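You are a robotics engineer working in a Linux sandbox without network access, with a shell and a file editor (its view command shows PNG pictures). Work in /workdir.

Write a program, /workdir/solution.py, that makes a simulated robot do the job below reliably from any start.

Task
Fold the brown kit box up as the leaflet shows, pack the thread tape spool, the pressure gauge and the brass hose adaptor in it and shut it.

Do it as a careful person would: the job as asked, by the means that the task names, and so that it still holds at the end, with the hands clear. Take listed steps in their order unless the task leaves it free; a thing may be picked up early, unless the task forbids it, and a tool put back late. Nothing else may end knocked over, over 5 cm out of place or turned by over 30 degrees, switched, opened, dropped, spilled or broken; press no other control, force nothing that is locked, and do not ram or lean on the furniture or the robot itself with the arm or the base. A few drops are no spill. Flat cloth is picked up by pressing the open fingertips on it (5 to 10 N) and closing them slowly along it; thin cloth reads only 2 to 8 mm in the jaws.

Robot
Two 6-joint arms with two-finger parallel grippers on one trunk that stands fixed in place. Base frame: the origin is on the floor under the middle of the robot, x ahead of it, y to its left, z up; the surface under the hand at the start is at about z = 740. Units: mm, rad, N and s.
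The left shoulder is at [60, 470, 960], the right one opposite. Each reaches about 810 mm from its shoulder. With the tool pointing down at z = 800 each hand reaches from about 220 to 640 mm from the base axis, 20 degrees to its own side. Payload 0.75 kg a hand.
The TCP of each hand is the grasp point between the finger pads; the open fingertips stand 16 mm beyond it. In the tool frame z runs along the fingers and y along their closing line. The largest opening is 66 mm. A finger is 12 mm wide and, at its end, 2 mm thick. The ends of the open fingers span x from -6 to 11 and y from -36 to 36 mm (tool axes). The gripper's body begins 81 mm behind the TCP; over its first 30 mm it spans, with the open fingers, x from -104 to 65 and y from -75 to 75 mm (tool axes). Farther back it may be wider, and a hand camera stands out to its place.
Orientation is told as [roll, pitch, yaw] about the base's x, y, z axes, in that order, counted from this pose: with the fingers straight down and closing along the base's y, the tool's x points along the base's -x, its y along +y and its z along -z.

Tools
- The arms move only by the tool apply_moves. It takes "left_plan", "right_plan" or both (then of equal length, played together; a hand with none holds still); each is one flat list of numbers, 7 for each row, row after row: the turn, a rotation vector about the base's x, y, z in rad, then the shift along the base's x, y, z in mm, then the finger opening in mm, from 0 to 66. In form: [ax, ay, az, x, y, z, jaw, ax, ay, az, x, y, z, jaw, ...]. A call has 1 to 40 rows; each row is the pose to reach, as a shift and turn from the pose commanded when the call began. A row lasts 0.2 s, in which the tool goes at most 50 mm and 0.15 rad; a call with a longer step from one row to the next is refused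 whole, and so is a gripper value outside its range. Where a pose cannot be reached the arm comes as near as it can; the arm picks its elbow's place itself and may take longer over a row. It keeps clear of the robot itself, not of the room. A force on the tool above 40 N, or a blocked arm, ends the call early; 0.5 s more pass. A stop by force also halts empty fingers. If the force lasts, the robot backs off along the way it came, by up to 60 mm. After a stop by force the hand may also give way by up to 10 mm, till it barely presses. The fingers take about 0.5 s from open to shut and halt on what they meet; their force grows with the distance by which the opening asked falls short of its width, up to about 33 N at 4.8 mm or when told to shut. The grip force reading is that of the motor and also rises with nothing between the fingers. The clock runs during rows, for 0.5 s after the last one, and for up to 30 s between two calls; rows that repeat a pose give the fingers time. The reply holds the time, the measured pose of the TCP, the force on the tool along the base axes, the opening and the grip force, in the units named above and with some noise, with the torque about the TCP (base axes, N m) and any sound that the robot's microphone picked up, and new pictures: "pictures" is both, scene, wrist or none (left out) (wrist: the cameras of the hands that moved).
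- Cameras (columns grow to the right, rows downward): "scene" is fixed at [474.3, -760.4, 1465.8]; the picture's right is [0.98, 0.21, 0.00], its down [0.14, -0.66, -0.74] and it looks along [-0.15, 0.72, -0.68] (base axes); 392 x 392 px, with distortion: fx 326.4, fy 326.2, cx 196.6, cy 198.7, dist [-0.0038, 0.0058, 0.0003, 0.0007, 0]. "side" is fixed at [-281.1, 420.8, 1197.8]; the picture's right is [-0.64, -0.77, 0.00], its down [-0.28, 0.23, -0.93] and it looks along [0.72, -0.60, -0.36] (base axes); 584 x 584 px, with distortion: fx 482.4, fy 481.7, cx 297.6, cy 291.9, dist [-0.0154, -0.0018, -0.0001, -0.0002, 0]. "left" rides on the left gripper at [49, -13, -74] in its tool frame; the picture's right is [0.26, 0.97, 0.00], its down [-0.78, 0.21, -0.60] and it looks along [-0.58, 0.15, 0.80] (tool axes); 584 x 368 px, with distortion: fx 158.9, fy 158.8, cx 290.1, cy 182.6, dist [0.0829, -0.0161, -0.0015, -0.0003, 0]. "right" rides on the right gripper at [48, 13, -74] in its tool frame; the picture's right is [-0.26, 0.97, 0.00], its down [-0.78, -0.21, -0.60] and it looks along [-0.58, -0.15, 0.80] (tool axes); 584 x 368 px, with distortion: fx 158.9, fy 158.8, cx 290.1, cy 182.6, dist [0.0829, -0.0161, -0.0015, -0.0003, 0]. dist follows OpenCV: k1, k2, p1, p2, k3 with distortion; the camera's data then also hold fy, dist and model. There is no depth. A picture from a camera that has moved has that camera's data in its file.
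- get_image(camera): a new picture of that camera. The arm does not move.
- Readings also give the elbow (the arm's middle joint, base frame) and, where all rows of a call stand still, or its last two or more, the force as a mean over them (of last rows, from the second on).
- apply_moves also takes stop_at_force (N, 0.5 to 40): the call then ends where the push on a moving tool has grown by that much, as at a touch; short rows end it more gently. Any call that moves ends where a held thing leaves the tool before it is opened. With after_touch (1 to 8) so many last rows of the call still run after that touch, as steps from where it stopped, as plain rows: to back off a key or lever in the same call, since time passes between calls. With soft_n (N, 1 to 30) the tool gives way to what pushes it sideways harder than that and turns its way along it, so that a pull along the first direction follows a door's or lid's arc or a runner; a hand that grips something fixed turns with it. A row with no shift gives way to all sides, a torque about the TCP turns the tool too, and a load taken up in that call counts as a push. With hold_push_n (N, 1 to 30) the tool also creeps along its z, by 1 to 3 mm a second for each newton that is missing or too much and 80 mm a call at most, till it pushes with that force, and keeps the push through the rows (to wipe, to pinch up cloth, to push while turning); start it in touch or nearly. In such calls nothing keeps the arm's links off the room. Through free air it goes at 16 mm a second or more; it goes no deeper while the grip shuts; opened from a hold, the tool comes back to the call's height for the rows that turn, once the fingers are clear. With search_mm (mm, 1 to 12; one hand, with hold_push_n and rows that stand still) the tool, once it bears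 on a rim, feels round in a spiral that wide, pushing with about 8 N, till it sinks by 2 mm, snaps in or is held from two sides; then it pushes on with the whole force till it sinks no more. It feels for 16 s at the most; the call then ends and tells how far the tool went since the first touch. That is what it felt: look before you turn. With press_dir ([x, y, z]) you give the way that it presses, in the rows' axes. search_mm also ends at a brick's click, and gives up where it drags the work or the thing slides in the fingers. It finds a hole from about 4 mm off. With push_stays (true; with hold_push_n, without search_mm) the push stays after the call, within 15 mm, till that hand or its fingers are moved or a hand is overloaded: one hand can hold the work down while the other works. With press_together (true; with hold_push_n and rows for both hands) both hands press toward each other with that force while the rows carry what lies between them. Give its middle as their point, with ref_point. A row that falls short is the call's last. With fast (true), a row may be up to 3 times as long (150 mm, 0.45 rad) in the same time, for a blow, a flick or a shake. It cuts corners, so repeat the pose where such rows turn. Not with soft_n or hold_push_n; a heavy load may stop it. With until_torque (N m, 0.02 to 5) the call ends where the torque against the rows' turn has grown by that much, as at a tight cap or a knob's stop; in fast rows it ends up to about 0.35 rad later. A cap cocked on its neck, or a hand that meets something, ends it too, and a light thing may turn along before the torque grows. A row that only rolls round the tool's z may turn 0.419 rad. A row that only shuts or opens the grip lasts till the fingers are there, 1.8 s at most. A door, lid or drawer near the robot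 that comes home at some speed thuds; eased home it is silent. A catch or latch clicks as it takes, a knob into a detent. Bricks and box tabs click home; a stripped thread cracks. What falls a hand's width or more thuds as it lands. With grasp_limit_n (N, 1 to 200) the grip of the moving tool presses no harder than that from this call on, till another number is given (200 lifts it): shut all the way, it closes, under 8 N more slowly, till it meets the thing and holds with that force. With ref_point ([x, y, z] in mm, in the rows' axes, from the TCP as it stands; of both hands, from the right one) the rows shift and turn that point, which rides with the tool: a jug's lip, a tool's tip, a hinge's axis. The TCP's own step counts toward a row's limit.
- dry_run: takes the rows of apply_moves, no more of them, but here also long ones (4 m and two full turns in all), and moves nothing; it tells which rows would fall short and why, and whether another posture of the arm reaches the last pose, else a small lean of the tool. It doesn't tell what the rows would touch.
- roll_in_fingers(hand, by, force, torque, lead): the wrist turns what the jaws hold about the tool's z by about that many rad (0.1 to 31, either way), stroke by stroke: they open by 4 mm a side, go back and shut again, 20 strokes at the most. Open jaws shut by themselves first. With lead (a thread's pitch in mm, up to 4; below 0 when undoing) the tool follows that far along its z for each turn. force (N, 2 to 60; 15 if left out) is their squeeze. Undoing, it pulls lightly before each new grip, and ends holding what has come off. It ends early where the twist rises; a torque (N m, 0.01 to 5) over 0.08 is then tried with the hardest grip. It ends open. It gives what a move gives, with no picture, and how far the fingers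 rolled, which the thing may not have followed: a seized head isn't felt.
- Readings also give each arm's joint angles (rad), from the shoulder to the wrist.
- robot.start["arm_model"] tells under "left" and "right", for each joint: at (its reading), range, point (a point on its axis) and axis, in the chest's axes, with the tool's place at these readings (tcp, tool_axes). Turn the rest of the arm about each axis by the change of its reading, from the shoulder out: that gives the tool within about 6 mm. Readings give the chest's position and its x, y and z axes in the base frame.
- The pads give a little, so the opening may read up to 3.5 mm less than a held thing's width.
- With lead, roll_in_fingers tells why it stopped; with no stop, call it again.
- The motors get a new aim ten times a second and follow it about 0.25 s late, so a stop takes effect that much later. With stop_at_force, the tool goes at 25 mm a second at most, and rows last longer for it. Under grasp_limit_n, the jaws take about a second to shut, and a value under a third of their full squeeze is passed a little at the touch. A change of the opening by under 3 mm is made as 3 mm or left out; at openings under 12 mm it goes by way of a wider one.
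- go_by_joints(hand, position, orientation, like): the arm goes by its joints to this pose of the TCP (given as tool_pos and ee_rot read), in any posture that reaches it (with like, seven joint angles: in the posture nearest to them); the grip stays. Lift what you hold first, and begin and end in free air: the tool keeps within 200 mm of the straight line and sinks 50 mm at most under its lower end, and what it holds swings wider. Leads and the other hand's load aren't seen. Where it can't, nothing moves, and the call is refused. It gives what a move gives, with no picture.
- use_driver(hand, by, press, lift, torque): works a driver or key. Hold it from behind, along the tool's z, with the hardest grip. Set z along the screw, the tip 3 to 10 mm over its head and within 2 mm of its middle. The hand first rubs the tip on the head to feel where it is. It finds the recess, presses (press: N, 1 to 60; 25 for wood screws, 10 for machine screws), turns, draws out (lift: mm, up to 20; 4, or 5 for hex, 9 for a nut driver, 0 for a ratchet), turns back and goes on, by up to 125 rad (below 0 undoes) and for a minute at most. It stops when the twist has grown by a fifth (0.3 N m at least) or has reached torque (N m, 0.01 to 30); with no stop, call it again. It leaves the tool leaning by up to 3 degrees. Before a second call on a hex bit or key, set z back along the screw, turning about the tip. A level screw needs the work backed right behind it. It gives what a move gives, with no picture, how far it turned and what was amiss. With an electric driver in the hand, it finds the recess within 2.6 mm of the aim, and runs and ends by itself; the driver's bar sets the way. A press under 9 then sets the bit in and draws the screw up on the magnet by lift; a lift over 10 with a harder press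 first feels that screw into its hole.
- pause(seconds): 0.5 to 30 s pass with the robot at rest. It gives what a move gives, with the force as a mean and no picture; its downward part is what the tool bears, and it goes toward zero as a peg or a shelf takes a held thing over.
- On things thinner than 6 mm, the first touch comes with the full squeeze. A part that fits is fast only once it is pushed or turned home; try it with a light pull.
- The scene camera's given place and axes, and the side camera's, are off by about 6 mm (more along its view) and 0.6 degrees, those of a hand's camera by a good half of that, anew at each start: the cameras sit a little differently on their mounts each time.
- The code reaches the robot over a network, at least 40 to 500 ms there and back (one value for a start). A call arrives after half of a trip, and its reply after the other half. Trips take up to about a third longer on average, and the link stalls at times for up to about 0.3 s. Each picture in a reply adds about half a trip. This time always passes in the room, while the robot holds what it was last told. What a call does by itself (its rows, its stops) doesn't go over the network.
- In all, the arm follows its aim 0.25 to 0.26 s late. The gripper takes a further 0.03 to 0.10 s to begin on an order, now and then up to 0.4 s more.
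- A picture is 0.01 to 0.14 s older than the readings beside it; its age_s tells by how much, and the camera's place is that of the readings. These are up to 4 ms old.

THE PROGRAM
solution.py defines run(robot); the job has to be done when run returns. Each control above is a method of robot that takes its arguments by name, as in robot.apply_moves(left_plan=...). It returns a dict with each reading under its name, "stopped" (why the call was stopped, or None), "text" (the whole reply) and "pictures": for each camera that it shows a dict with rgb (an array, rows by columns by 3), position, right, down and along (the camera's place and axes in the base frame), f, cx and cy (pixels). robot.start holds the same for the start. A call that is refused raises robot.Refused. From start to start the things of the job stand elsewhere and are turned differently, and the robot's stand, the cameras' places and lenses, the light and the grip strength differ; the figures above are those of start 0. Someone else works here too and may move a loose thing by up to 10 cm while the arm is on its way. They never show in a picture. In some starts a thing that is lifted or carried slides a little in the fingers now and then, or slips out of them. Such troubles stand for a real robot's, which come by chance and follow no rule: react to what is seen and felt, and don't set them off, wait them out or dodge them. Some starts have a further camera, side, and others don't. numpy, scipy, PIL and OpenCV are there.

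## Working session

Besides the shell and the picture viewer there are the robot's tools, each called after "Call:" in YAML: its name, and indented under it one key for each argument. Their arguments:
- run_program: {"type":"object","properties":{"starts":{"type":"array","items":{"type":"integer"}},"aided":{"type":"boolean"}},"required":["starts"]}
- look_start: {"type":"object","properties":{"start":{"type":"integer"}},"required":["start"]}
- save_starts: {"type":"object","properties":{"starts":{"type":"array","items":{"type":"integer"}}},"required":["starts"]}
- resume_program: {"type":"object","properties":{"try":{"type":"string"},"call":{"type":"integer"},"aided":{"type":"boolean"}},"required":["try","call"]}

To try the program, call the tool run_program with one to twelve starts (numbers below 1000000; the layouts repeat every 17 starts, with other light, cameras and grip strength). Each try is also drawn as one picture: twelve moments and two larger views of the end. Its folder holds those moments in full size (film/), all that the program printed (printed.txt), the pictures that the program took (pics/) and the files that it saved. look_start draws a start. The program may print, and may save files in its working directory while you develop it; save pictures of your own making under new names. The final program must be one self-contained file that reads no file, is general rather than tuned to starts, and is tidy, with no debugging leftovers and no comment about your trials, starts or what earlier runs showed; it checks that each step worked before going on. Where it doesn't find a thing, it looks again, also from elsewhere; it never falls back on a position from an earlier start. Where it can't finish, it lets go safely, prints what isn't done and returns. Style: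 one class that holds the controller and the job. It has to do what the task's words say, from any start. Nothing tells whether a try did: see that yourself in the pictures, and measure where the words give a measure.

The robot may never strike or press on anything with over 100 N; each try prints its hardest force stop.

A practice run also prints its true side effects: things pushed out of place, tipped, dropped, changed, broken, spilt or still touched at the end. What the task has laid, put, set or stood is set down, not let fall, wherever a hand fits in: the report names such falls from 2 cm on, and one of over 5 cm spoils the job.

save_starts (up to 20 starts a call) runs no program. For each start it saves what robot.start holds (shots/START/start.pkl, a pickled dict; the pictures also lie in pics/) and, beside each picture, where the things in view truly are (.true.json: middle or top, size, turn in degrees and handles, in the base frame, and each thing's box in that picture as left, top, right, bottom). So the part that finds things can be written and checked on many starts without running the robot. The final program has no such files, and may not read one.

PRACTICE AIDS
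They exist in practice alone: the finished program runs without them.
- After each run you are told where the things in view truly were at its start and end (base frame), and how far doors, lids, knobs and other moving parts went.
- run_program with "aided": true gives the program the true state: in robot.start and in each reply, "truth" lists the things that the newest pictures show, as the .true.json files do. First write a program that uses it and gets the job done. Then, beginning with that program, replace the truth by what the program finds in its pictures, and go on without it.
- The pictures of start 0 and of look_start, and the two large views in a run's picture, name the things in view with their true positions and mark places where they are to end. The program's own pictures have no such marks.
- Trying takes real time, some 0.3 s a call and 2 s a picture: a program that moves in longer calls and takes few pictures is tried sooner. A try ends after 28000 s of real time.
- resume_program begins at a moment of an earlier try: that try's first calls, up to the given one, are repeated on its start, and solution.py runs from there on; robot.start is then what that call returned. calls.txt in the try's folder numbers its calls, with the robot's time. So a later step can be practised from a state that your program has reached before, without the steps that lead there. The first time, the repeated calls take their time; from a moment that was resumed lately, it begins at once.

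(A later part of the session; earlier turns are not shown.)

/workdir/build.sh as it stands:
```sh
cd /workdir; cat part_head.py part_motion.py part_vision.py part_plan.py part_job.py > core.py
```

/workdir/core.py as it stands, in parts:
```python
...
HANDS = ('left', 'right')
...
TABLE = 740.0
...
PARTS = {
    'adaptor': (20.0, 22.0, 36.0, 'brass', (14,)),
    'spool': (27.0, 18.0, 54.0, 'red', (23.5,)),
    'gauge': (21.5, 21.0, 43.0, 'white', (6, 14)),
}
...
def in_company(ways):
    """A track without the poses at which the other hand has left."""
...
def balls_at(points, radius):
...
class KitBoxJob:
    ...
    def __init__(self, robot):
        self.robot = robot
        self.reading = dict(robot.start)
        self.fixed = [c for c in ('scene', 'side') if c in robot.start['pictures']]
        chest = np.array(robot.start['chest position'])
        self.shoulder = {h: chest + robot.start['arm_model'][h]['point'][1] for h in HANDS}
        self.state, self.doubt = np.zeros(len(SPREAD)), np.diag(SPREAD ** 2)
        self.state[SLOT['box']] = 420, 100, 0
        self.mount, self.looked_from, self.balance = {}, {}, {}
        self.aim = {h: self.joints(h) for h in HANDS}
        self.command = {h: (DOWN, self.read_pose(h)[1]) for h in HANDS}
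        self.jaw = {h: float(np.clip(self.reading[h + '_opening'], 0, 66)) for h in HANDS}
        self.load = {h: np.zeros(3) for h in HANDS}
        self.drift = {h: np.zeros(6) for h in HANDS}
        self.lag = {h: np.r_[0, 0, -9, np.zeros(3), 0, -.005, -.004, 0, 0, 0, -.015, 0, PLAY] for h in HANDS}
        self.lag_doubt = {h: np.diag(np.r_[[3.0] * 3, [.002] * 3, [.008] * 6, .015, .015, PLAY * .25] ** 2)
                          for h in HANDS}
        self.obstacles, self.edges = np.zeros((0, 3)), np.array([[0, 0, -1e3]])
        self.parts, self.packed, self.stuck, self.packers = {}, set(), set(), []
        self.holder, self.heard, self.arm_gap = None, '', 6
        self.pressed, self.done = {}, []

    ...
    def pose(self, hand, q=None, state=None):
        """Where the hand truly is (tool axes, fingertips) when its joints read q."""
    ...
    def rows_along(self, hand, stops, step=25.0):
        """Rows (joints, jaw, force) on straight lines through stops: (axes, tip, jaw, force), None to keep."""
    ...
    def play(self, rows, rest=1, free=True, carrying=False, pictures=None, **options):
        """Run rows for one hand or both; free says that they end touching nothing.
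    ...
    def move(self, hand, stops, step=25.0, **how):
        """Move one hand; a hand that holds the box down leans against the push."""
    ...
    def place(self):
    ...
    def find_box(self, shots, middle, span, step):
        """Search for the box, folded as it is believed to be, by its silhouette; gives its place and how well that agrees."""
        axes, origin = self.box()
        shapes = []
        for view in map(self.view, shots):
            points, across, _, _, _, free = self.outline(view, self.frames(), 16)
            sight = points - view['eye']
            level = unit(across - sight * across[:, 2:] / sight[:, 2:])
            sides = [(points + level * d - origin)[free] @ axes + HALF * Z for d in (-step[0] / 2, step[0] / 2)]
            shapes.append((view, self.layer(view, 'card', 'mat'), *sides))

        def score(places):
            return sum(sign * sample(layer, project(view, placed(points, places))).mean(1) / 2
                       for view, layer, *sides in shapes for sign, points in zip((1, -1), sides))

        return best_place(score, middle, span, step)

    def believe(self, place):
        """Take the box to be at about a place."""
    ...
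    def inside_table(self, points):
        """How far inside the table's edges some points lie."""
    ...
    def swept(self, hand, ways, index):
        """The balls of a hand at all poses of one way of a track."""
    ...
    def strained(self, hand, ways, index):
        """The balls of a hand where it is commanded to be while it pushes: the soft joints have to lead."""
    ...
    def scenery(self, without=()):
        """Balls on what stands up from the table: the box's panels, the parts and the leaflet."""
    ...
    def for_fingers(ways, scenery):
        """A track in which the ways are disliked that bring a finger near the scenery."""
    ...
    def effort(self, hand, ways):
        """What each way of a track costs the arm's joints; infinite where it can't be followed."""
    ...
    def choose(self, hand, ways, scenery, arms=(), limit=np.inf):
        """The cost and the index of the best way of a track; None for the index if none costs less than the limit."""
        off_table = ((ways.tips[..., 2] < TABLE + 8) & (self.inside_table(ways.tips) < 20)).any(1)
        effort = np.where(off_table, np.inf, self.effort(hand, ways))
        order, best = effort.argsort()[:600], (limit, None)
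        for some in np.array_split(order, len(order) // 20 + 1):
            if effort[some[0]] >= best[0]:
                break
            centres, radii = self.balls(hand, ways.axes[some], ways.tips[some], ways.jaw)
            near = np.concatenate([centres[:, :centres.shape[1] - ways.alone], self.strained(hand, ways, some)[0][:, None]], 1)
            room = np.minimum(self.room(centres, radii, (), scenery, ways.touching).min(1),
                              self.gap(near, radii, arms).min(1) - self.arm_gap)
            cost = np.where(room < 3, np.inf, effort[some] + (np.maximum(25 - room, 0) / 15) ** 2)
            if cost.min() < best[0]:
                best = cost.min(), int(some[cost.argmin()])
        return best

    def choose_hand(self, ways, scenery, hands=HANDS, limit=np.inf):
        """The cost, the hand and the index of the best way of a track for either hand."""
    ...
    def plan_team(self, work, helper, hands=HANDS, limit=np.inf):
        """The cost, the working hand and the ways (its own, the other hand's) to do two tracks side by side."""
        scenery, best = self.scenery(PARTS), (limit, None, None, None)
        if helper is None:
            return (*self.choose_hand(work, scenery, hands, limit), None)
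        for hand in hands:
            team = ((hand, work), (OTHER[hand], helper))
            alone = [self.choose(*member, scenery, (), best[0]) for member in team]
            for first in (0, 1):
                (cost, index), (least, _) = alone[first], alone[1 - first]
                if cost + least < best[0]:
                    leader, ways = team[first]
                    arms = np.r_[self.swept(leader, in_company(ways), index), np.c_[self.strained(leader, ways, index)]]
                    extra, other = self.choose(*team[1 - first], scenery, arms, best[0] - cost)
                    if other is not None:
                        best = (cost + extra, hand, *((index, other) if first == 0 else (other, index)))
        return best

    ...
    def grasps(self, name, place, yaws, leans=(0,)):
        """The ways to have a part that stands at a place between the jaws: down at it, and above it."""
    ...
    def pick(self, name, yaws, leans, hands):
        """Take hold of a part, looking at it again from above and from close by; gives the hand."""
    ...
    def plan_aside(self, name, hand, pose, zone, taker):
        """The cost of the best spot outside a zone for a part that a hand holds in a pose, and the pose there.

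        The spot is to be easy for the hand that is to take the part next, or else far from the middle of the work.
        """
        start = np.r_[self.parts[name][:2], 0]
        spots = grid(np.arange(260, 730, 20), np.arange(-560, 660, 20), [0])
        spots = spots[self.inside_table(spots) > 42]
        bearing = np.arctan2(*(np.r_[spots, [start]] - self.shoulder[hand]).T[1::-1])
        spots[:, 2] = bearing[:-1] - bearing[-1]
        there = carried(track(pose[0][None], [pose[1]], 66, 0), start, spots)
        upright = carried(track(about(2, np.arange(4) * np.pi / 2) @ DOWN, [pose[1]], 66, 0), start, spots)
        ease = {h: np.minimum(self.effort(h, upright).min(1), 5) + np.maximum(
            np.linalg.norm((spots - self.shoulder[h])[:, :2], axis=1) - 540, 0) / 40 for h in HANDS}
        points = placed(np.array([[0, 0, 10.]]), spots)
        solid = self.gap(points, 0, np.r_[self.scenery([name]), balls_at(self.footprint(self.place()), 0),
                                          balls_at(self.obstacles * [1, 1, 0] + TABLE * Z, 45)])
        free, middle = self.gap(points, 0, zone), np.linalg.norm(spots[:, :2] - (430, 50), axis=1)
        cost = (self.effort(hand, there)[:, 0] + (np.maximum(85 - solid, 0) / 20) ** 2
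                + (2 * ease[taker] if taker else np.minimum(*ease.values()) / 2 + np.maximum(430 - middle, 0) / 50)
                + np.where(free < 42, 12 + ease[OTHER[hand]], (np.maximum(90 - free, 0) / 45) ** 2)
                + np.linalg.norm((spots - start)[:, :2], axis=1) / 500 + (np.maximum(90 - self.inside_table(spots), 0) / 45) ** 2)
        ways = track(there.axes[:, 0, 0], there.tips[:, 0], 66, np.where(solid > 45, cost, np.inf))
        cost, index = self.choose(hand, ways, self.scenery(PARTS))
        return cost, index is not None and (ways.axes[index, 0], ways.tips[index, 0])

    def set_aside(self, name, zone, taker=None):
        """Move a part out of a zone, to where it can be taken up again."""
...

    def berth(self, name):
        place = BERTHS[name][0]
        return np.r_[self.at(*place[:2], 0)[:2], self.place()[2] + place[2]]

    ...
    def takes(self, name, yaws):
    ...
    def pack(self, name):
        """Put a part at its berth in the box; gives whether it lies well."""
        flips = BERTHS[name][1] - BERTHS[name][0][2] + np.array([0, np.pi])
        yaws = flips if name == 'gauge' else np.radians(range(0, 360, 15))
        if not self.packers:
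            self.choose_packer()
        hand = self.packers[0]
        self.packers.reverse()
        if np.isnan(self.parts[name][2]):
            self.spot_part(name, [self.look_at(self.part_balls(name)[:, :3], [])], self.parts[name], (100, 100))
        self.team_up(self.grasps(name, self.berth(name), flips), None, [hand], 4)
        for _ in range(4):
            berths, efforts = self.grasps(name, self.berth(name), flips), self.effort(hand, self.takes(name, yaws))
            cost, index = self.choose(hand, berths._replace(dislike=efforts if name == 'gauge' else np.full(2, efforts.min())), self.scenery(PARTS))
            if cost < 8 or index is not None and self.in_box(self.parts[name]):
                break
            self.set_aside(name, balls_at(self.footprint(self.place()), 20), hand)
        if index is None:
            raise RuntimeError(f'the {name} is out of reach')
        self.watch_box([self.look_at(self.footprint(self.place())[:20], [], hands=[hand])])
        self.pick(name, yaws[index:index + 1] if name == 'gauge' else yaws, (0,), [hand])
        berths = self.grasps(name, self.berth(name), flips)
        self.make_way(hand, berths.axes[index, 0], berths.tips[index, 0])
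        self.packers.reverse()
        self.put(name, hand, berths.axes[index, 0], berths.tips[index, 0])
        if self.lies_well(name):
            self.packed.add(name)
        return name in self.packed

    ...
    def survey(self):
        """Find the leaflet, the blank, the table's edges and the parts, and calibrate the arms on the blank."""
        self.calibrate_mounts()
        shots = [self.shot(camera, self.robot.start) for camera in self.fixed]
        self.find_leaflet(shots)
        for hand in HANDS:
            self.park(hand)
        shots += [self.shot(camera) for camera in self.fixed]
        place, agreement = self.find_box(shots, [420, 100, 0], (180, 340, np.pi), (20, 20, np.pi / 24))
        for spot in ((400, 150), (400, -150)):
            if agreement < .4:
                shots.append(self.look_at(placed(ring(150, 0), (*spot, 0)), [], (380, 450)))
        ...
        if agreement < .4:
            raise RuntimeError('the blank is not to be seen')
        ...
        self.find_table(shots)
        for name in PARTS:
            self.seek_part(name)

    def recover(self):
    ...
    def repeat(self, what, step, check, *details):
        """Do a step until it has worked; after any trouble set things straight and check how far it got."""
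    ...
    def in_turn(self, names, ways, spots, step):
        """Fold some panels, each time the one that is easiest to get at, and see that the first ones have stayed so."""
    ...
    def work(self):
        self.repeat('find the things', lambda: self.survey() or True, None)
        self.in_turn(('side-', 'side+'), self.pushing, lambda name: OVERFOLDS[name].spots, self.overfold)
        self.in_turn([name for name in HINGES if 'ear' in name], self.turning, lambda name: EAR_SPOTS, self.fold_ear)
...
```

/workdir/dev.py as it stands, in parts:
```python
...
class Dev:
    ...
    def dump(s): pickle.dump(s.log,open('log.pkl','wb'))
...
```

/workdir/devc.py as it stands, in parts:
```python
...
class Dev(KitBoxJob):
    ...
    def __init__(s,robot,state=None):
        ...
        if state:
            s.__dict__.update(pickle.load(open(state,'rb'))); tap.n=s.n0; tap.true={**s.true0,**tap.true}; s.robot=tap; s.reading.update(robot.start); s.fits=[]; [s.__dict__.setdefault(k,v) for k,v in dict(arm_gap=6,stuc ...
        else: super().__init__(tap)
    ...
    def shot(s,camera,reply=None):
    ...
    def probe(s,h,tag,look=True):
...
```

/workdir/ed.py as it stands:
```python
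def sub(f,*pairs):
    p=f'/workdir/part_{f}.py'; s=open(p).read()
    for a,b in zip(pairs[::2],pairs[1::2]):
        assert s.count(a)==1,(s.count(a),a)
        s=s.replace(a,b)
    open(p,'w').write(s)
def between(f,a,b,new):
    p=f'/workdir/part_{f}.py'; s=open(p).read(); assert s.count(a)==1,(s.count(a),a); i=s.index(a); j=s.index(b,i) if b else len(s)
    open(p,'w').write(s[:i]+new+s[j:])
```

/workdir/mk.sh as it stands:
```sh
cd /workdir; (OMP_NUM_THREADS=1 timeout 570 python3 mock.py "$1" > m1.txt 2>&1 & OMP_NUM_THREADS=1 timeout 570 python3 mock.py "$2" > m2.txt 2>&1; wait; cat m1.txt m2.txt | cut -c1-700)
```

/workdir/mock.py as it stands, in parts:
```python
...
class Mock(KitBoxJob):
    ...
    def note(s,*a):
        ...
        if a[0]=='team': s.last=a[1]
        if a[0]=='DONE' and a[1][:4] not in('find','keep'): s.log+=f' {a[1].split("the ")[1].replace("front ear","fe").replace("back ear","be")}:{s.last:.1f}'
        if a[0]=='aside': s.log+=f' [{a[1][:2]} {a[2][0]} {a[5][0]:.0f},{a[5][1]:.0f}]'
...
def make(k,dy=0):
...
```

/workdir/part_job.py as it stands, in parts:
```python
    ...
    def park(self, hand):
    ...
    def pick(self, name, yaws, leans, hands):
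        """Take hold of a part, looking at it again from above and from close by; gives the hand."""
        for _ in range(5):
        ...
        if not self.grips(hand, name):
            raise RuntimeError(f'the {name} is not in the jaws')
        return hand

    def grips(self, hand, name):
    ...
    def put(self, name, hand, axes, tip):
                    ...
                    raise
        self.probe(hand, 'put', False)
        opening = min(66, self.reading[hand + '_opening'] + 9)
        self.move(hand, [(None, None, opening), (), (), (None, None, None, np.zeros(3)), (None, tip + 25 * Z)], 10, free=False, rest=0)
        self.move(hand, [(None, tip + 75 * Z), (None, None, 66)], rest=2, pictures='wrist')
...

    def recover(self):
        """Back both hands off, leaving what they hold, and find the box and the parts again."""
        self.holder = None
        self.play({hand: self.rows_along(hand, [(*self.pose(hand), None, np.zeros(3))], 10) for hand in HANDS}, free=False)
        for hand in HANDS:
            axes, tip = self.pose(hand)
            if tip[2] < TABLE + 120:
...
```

```bash
cd /workdir && cat > e6.py <<'EOF'
from ed import *
between('plan','''            alone = [self.choose(*member, scenery, (), best[0]) for member in team]''','''        return best

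    def footprint''','''            least = [self.choose(*member, scenery, (), best[0])[0] for member in team]
            for first, tries in ((0, 4), (1, 2)):
                leader, ways = team[first]
                for _ in range(tries):
                    cost, index = self.choose(leader, ways, scenery, (), best[0])
                    if cost + least[1 - first] >= best[0]:
                        break
                    arms = np.r_[self.swept(leader, in_company(ways), index), np.c_[self.strained(leader, ways, index)]]
                    extra, other = self.choose(*team[1 - first], scenery, arms, best[0] - cost)
                    if other is not None:
                        best = (cost + extra, hand, *((index, other) if first == 0 else (other, index)))
                    ways = ways._replace(dislike=np.where(np.arange(len(ways.dislike)) == index, np.inf, ways.dislike))
''')
sub('job','''            berths, efforts = self.grasps(name, self.berth(name), flips), self.effort(hand, self.takes(name, yaws))
            cost, index = self.choose(hand, berths._replace(dislike=efforts if name == 'gauge' else np.full(2, efforts.min())), self.scenery(PARTS))
''','''            costs = np.array([self.choose(hand, self.takes(name, own), self.scenery(PARTS))[0] for own in yaws])
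            cost, index = self.choose(hand, self.grasps(name, self.berth(name), flips)._replace(dislike=costs), self.scenery(PARTS))
''',
'''        yaws = flips if name == 'gauge' else np.radians(range(0, 360, 15))
''','''        yaws = flips[:, None] if name == 'gauge' else [np.radians(range(0, 360, 15))] * 2
''',
'''self.pick(name, yaws[index:index + 1] if name == 'gauge' else yaws, (0,), [hand])''','''self.pick(name, yaws[index], (0,), [hand])''',
'''            np.linalg.norm((spots - self.shoulder[h])[:, :2], axis=1) - 540, 0) / 40 for h in HANDS}''',
'''            np.linalg.norm((spots - self.shoulder[h])[:, :2], axis=1) - 540, 0) / 40 + np.maximum(320 - spots[:, 0], 0) / 15 for h in HANDS}''')
EOF
python3 e6.py && sh build.sh && sh mk.sh "[13,0,1,3,4]" "[16,2,5,6,7]"
```

```text
13 74s sim 844s  [ga l 380,-123] >l(392,152,40) side-:2.5 [ad l 360,640] >l(454,98,85) side+:1.0 fe+:0.8 >l(392,98,40) be+:0.6 fe-:1.2 >l(423,67,40) be-:0.9 >l(392,98,25) front wall:3.6 [sp r 621,-340] >l(578,-26,70) flap:5.0 wing+:1.1 >l(547,98,100) wing-:2.2 >l(516,-26,40) >r(516,-181,-50) [ad l 320,-0] adaptor:0.6 spool:0.2 [ga r 380,-60] gauge:0.0 >r(454,-26,-5) lid:0.4
0 79s sim 731s  side+:2.4 >l(376,161,189) side-:1.1 fe-:1.1 be+:1.8 >l(438,192,159) fe+:0.5 be-:1.9 >l(376,99,174) front wall:1.9 flap:3.9 wing-:1.8 >l(376,161,204) wing+:2.3 >l(376,-56,219) adaptor:0.2 spool:0.2 [ga r 581,-360] gauge:0.1 >r(438,6,189) lid:0.7
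1 55s sim 646s  side-:2.4 >r(410,-1,-45) side+:1.5 be-:1.0 fe+:1.0 fe-:2.0 >l(379,30,-0) be+:0.6 front wall:2.6 >r(379,-63,-0) flap:3.1 wing+:1.4 >r(379,-94,-15) wing-:3.4 adaptor:0.2 spool:0.2 gauge:0.0 lid:0.7
3 78s sim 832s  [ga r 582,-280] [ad r 520,-200] [sp l 361,-81] >l(415,117,63) side-:1.1 >l(445,119,93) side+:1.1 fe+:0.7 >l(414,119,48) be+:0.8 be-:1.6 >l(414,57,48) fe-:1.0 >l(445,57,33) front wall:3.0 >r(507,-67,33) flap:4.6 wing+:1.3 >l(538,150,108) wing-:1.4 [sp l 361,379] >l(445,-98,48) adaptor:0.4 [sp l 320,20] spool:0.4 gauge:2.2 >r(445,-36,3) lid:0.6
4 59s sim 852s  [sp r 601,-260] [ad r 541,-179] >l(445,164,25) side-:4.0 >l(507,76,85) side+:1.3 >l(476,138,85) fe+:0.9 >l(383,107,40) be+:0.6 fe-:1.3 >l(445,107,40) be-:0.9 [ad r 621,-179] >l(414,76,25) front wall:2.6 >l(445,-17,40) flap:4.4 wing+:1.7 >l(538,107,100) wing-:2.2 >l(507,169,100) [ad r 381,1] adaptor:0.0 [sp r 380,1] spool:0.3 [ga r 383,1] gauge:0.1 >l(476,14,10) lid:0.4
While trying to pack the adaptor: there is no place for the adaptor.
16 56s sim 521s  side+:2.7 >l(461,36,5) side-:1.4 >l(399,5,-25) fe+:0.5 be-:1.4 fe-:2.2 >r(368,36,-10) be+:0.6 [ga r 400,-420] front wall:1.7 >r(399,-57,5) flap:2.9 wing+:1.5 >r(492,-26,50) wing-:4.4 >r(430,-88,35) FAILED 
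2 41s sim 649s  side+:1.5 >l(456,62,37) side-:0.9 be+:0.6 be-:0.8 fe-:1.2 >l(363,0,-8) fe+:0.6 front wall:1.7 >r(332,-31,7) flap:3.2 wing+:2.1 >r(332,-93,-23) wing-:3.0 adaptor:0.2 spool:0.2 gauge:0.0 lid:1.0
5 73s sim 704s  [ga r 540,-400] >r(471,10,168) side+:1.0 >l(373,134,198) side-:1.3 fe-:0.6 be+:1.3 >l(373,134,153) fe+:0.5 be-:1.9 front wall:2.1 >l(342,134,168) flap:2.9 >l(404,41,168) wing-:1.3 >l(404,165,213) wing+:2.5 >l(342,-21,213) adaptor:0.2 spool:0.4 gauge:0.1 lid:2.1
While trying to pack the gauge: there is no place for the gauge.
6 71s sim 600s  side+:4.3 [ad r 602,-299] >l(410,100,38) side-:1.9 be+:0.6 fe-:1.5 be-:2.0 >l(379,38,-22) fe+:1.2 >l(410,38,23) front wall:2.8 >r(503,-86,23) flap:4.6 wing+:1.4 >r(503,-55,38) wing-:4.2 >r(379,-24,-37) adaptor:2.0 [sp r 521,-200] spool:0.2 FAILED 
7 54s sim 644s  side+:0.9 >l(442,56,94) side-:1.0 fe+:1.2 >l(442,56,34) be+:0.6 be-:0.8 fe-:1.3 front wall:3.0 >r(504,-68,34) flap:4.6 wing+:1.3 >r(473,-192,4) wing-:2.9 adaptor:0.1 spool:0.2 gauge:0.1 >r(442,-37,4) lid:0.4
```

```bash
cd /workdir && cat > t10.py <<'EOF'
from mock import *
import pickle
k=int(sys.argv[1]); d=make(k)
try: d.work()
except (KeyboardInterrupt,RuntimeError) as e: pass
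print(d.log); print(d.parts, d.place())
pickle.dump({a:b for a,b in d.__dict__.items() if a!='robot'},open(f'v/mock{k}.pkl','wb'))
name=[n for n in PARTS if n not in d.packed][0]
yaws = np.radians([yaw for yaw in range(0, 360, 15) if name != 'gauge' or 45 <= yaw % 180 <= 135])
for hand in HANDS:
  for lean in ((-10, 0, 10), (-20, 20), (-30, 30), (-50, -40, 40, 50)):
    g=d.grasps(name, np.nan_to_num(d.parts[name]), yaws, lean)
    ways = d.for_fingers(g, d.scenery([name]))
    print(hand,lean,d.effort(hand,g).min(),d.effort(hand,ways).min(),d.choose(hand,ways,np.zeros((0,4))),d.choose(hand, ways, d.scenery(PARTS)), d.inside_table(d.parts[name]))
EOF
(OMP_NUM_THREADS=1 python3 t10.py 16 > m1.txt 2>&1 & OMP_NUM_THREADS=1 python3 t10.py 6 > m2.txt 2>&1; wait; cat m1.txt m2.txt | cut -c1-400)
```

```text
While trying to pack the adaptor: there is no place for the adaptor.
 side+:2.7 >l(461,36,5) side-:1.4 >l(399,5,-25) fe+:0.5 be-:1.4 fe-:2.2 >r(368,36,-10) be+:0.6 [ga r 400,-420] front wall:1.7 >r(399,-57,5) flap:2.9 wing+:1.5 >r(492,-26,50) wing-:4.4 >r(430,-88,35)
{'spool': array([ 422., -295.,    0.]), 'gauge': array([ 400. , -420. ,   -3.6]), 'adaptor': array([ 226., -224.,   -0.])} [430.  -88.    0.6]
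left (-10, 0, 10) inf inf (inf, None) (inf, None) 16.0
left (-20, 20) inf inf (inf, None) (inf, None) 16.0
left (-30, 30) inf inf (inf, None) (inf, None) 16.0
left (-50, -40, 40, 50) inf inf (inf, None) (inf, None) 16.0
right (-10, 0, 10) 0.22785363637457262 0.22785363637457262 (inf, None) (inf, None) 16.0
right (-20, 20) 0.5932717320814748 0.5932717320814748 (inf, None) (inf, None) 16.0
right (-30, 30) 1.2082186121192136 1.2082186121192136 (inf, None) (inf, None) 16.0
right (-50, -40, 40, 50) 2.1244076214175585 2.1244076214175585 (inf, None) (inf, None) 16.0
While trying to pack the gauge: there is no place for the gauge.
 side+:4.3 [ad r 602,-299] >l(410,100,38) side-:1.9 be+:0.6 fe-:1.5 be-:2.0 >l(379,38,-22) fe+:1.2 >l(410,38,23) front wall:2.8 >r(503,-86,23) flap:4.6 wing+:1.4 >r(503,-55,38) wing-:4.2 >r(379,-24,-37) adaptor:2.0 [sp r 521,-200] spool:0.2
{'spool': array([346.8,  -3.5,   1.7]), 'gauge': array([616. ,  59. ,  -2.5]), 'adaptor': array([403.4,  -4.9,  -1.4])} [379.  -24.   -0.6]
left (-10, 0, 10) inf inf (inf, None) (inf, None) 224.0
left (-20, 20) inf inf (inf, None) (inf, None) 224.0
left (-30, 30) inf inf (inf, None) (inf, None) 224.0
left (-50, -40, 40, 50) 4.127128113866686 6.746956657847958 (np.float64(6.746956657847958), 29) (inf, None) 224.0
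right (-10, 0, 10) inf inf (inf, None) (inf, None) 224.0
right (-20, 20) inf inf (inf, None) (inf, None) 224.0
right (-30, 30) inf inf (inf, None) (inf, None) 224.0
right (-50, -40, 40, 50) inf inf (inf, None) (inf, None) 224.0
```

```bash
cd /workdir && cat > e6.py <<'EOF'
from ed import *
sub('plan','''(self.inside_table(ways.tips) < 20)).any(1)
''','''(self.inside_table(ways.tips) < 20)).any(1) & ways.push.any()
''')
sub('job','''    def berth(self, name):''','''    def fetch(self, name):
        """Bring in a part that no hand can take from straight above, while the flat blank leaves room for that."""
        if self.choose_hand(self.takes(name, np.arange(12) * np.pi / 6), self.scenery(PARTS))[1] is None:
            self.set_aside(name, balls_at(self.footprint(self.place()), 70))
        return True

    def berth(self, name):''',
'''        self.in_turn(('side-', 'side+'),''','''        for name in PARTS:
            self.repeat(f'get at the {name}', self.fetch, None, name)
        self.in_turn(('side-', 'side+'),''')
EOF
python3 e6.py && sed -i "s/a\[1\]\[:4\] not in('find','keep')/a[1][:4] not in('find','keep','get ')/" mock.py && sh build.sh && sh mk.sh "[6,8,9,10,11]" "[16,12,14,15]"
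```

```text
6 67s sim 808s  [ad r 602,-299] [sp r 541,-220] [ga l 643,140] side+:4.3 >l(410,100,38) side-:1.9 be+:0.6 fe-:1.5 be-:2.0 >l(379,38,-22) fe+:1.2 >l(410,38,23) front wall:2.8 >r(503,-86,23) flap:4.6 wing+:1.4 >r(503,-55,38) wing-:4.2 >r(379,-24,-37) adaptor:2.0 spool:0.2 [ga l 383,220] [ga l 320,160] [ga r 522,-139] gauge:0.0 >l(410,-24,-7) lid:0.5
8 50s sim 700s  side+:1.2 >l(418,42,26) side-:3.6 be+:0.6 fe-:1.5 be-:1.6 >l(325,11,-4) fe+:0.6 [ga r 540,-420] front wall:2.0 >r(325,-51,11) flap:3.1 wing+:2.6 >l(480,-20,41) wing-:8.8 >r(418,-82,26) adaptor:0.1 spool:0.2 gauge:0.2 >r(418,-51,-4) lid:0.4
9 58s sim 697s  >l(463,16,-5) side-:1.4 >l(427,-15,-50) side+:1.6 be-:0.5 fe-:0.8 fe+:1.0 >l(396,78,-5) be+:1.1 >l(365,16,-5) front wall:1.8 >r(365,-77,-5) flap:3.2 wing+:1.7 [ga r 580,-360] >r(427,-139,-5) wing-:4.8 adaptor:0.2 spool:0.2 gauge:0.0 >r(396,-77,-5) lid:0.4
10 85s sim 824s  [ad r 602,-279] [sp l 440,-101] side+:2.7 [ga r 540,-200] >l(403,134,41) side-:1.5 be+:0.7 >l(434,103,71) fe+:1.4 >l(434,103,41) be-:0.8 [sp r 661,-339] >l(434,72,41) fe-:0.7 >l(403,72,26) front wall:2.7 >r(496,-52,41) flap:4.6 wing+:1.3 >l(558,10,56) >l(558,41,101) wing-:1.7 >l(434,10,-4) >r(434,-83,-49) adaptor:1.6 [sp r 601,-300] spool:1.5 gauge:1.3 >r(434,10,11) lid:0.6
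11 67s sim 780s  [sp l 381,-141] [ga r 682,-260] side+:2.4 [ad r 560,-260] >l(425,85,80) side-:1.1 fe+:1.2 >l(425,85,35) be+:0.6 be-:0.9 fe-:1.4 >l(425,54,35) front wall:3.0 >r(518,-101,20) flap:3.6 wing+:1.9 >r(487,-8,50) wing-:4.1 [sp r 480,-200] >r(394,-39,5) adaptor:0.6 spool:0.2 [ga r 543,-220] gauge:0.3 lid:0.6
16 53s sim 694s  [ad r 378,-398] side+:2.7 >l(461,36,5) side-:1.4 >l(399,5,-25) fe+:0.5 be-:1.4 fe-:2.2 >r(368,36,-10) be+:0.6 [ga r 500,-380] front wall:1.7 >r(399,-57,5) flap:2.9 wing+:1.5 >r(492,-26,50) wing-:4.4 >r(430,-88,35) adaptor:0.1 spool:0.2 gauge:0.7 >r(461,-26,5) lid:0.3
12 61s sim 706s  >l(463,34,-24) side-:2.1 [ad r 400,-380] >l(432,4,-39) side+:2.4 be-:0.9 fe-:0.9 fe+:0.9 >l(432,66,6) be+:0.7 >l(401,4,-9) front wall:2.7 >r(432,-58,6) flap:3.1 wing+:1.6 [sp r 560,-360] >r(432,-120,-39) wing-:2.2 adaptor:0.4 spool:0.2 gauge:0.0 >r(432,-27,-9) lid:0.4
14 49s sim 688s  side-:0.6 >l(409,-20,-37) side+:1.8 fe+:0.7 be-:1.0 fe-:1.7 >r(378,42,-7) be+:0.6 [ga r 400,-380] front wall:2.6 >r(409,-51,8) flap:3.3 wing+:1.4 >r(502,-51,38) wing-:4.1 >r(440,-113,8) adaptor:0.1 spool:0.2 gauge:0.1 >r(409,-51,-7) lid:0.4
15 43s sim 695s  [ga r 378,-380] side-:1.4 >r(458,-18,100) side+:1.1 >r(458,13,130) fe+:0.8 be+:1.1 be-:1.4 >r(365,44,175) fe-:0.6 front wall:2.0 flap:3.2 wing-:1.5 >l(396,168,190) wing+:6.1 >l(334,-18,190) adaptor:0.2 spool:0.2 gauge:0.1 lid:0.8
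```

```bash
cd /workdir && cat > e6.py <<'EOF'
from ed import *
sub('head',"self.holder, self.heard, self.arm_gap = None, '', 6","x") if False else None
sub('motion',"self.holder, self.heard, self.arm_gap = None, '', 6","self.holder, self.carrier, self.heard, self.arm_gap = None, None, '', 6")
sub('job','''            raise RuntimeError(f'the {name} is not in the jaws')
        return hand
''','''            raise RuntimeError(f'the {name} is not in the jaws')
        self.carrier = hand
''',
'''looking at it again from above and from close by; gives the hand."""''','''looking at it again from above and from close by."""''',
'''        self.probe(hand, 'put', False)
''','''        self.probe(hand, 'put', False)
        self.carrier = None
''',
'''    def recover(self):
        """Back both hands off, leaving what they hold, and find the box and the parts again."""
        self.holder = None
        self.play({hand: self.rows_along(hand, [(*self.pose(hand), None, np.zeros(3))], 10) for hand in HANDS}, free=False)
        for hand in HANDS:
''','''    def withdraw(self):
        """Set down what is being carried, let go of the card, back both hands off and park them."""
        carrier, self.carrier, self.holder = self.carrier, None, None
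        self.play({hand: self.rows_along(hand, [(*self.pose(hand), None, np.zeros(3))], 10) for hand in HANDS}, free=False)
        if carrier and self.reading[carrier + '_opening'] > 15:
            tip = self.pose(carrier)[1]
            for height in np.arange(tip[2] - 8, TABLE + 4, -8):
                self.move(carrier, [(None, np.r_[tip[:2], height])], free=False)
                if self.pose(carrier)[1][2] > height + 7:
                    break
        for hand in HANDS:
''',
'''        for hand in HANDS:
            self.park(hand)
        shots = [self.shot(camera) for camera in self.fixed]
        place, agreement = self.find_box(shots, self.place(), (130''','''        for hand in HANDS:
            self.park(hand)

    def recover(self):
        """Get the hands clear and find the box and the parts again."""
        self.withdraw()
        shots = [self.shot(camera) for camera in self.fixed]
        place, agreement = self.find_box(shots, self.place(), (130''')
EOF
python3 e6.py && sh build.sh && grep -n "self.pick(" part_job.py; sed -i "s/dict(arm_gap=6,/dict(carrier=None,arm_gap=6,/" devc.py
```

```text
325:        self.pick(name, yaws, leans, [hand])
399:        self.pick(name, yaws[index], (0,), [hand])
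```

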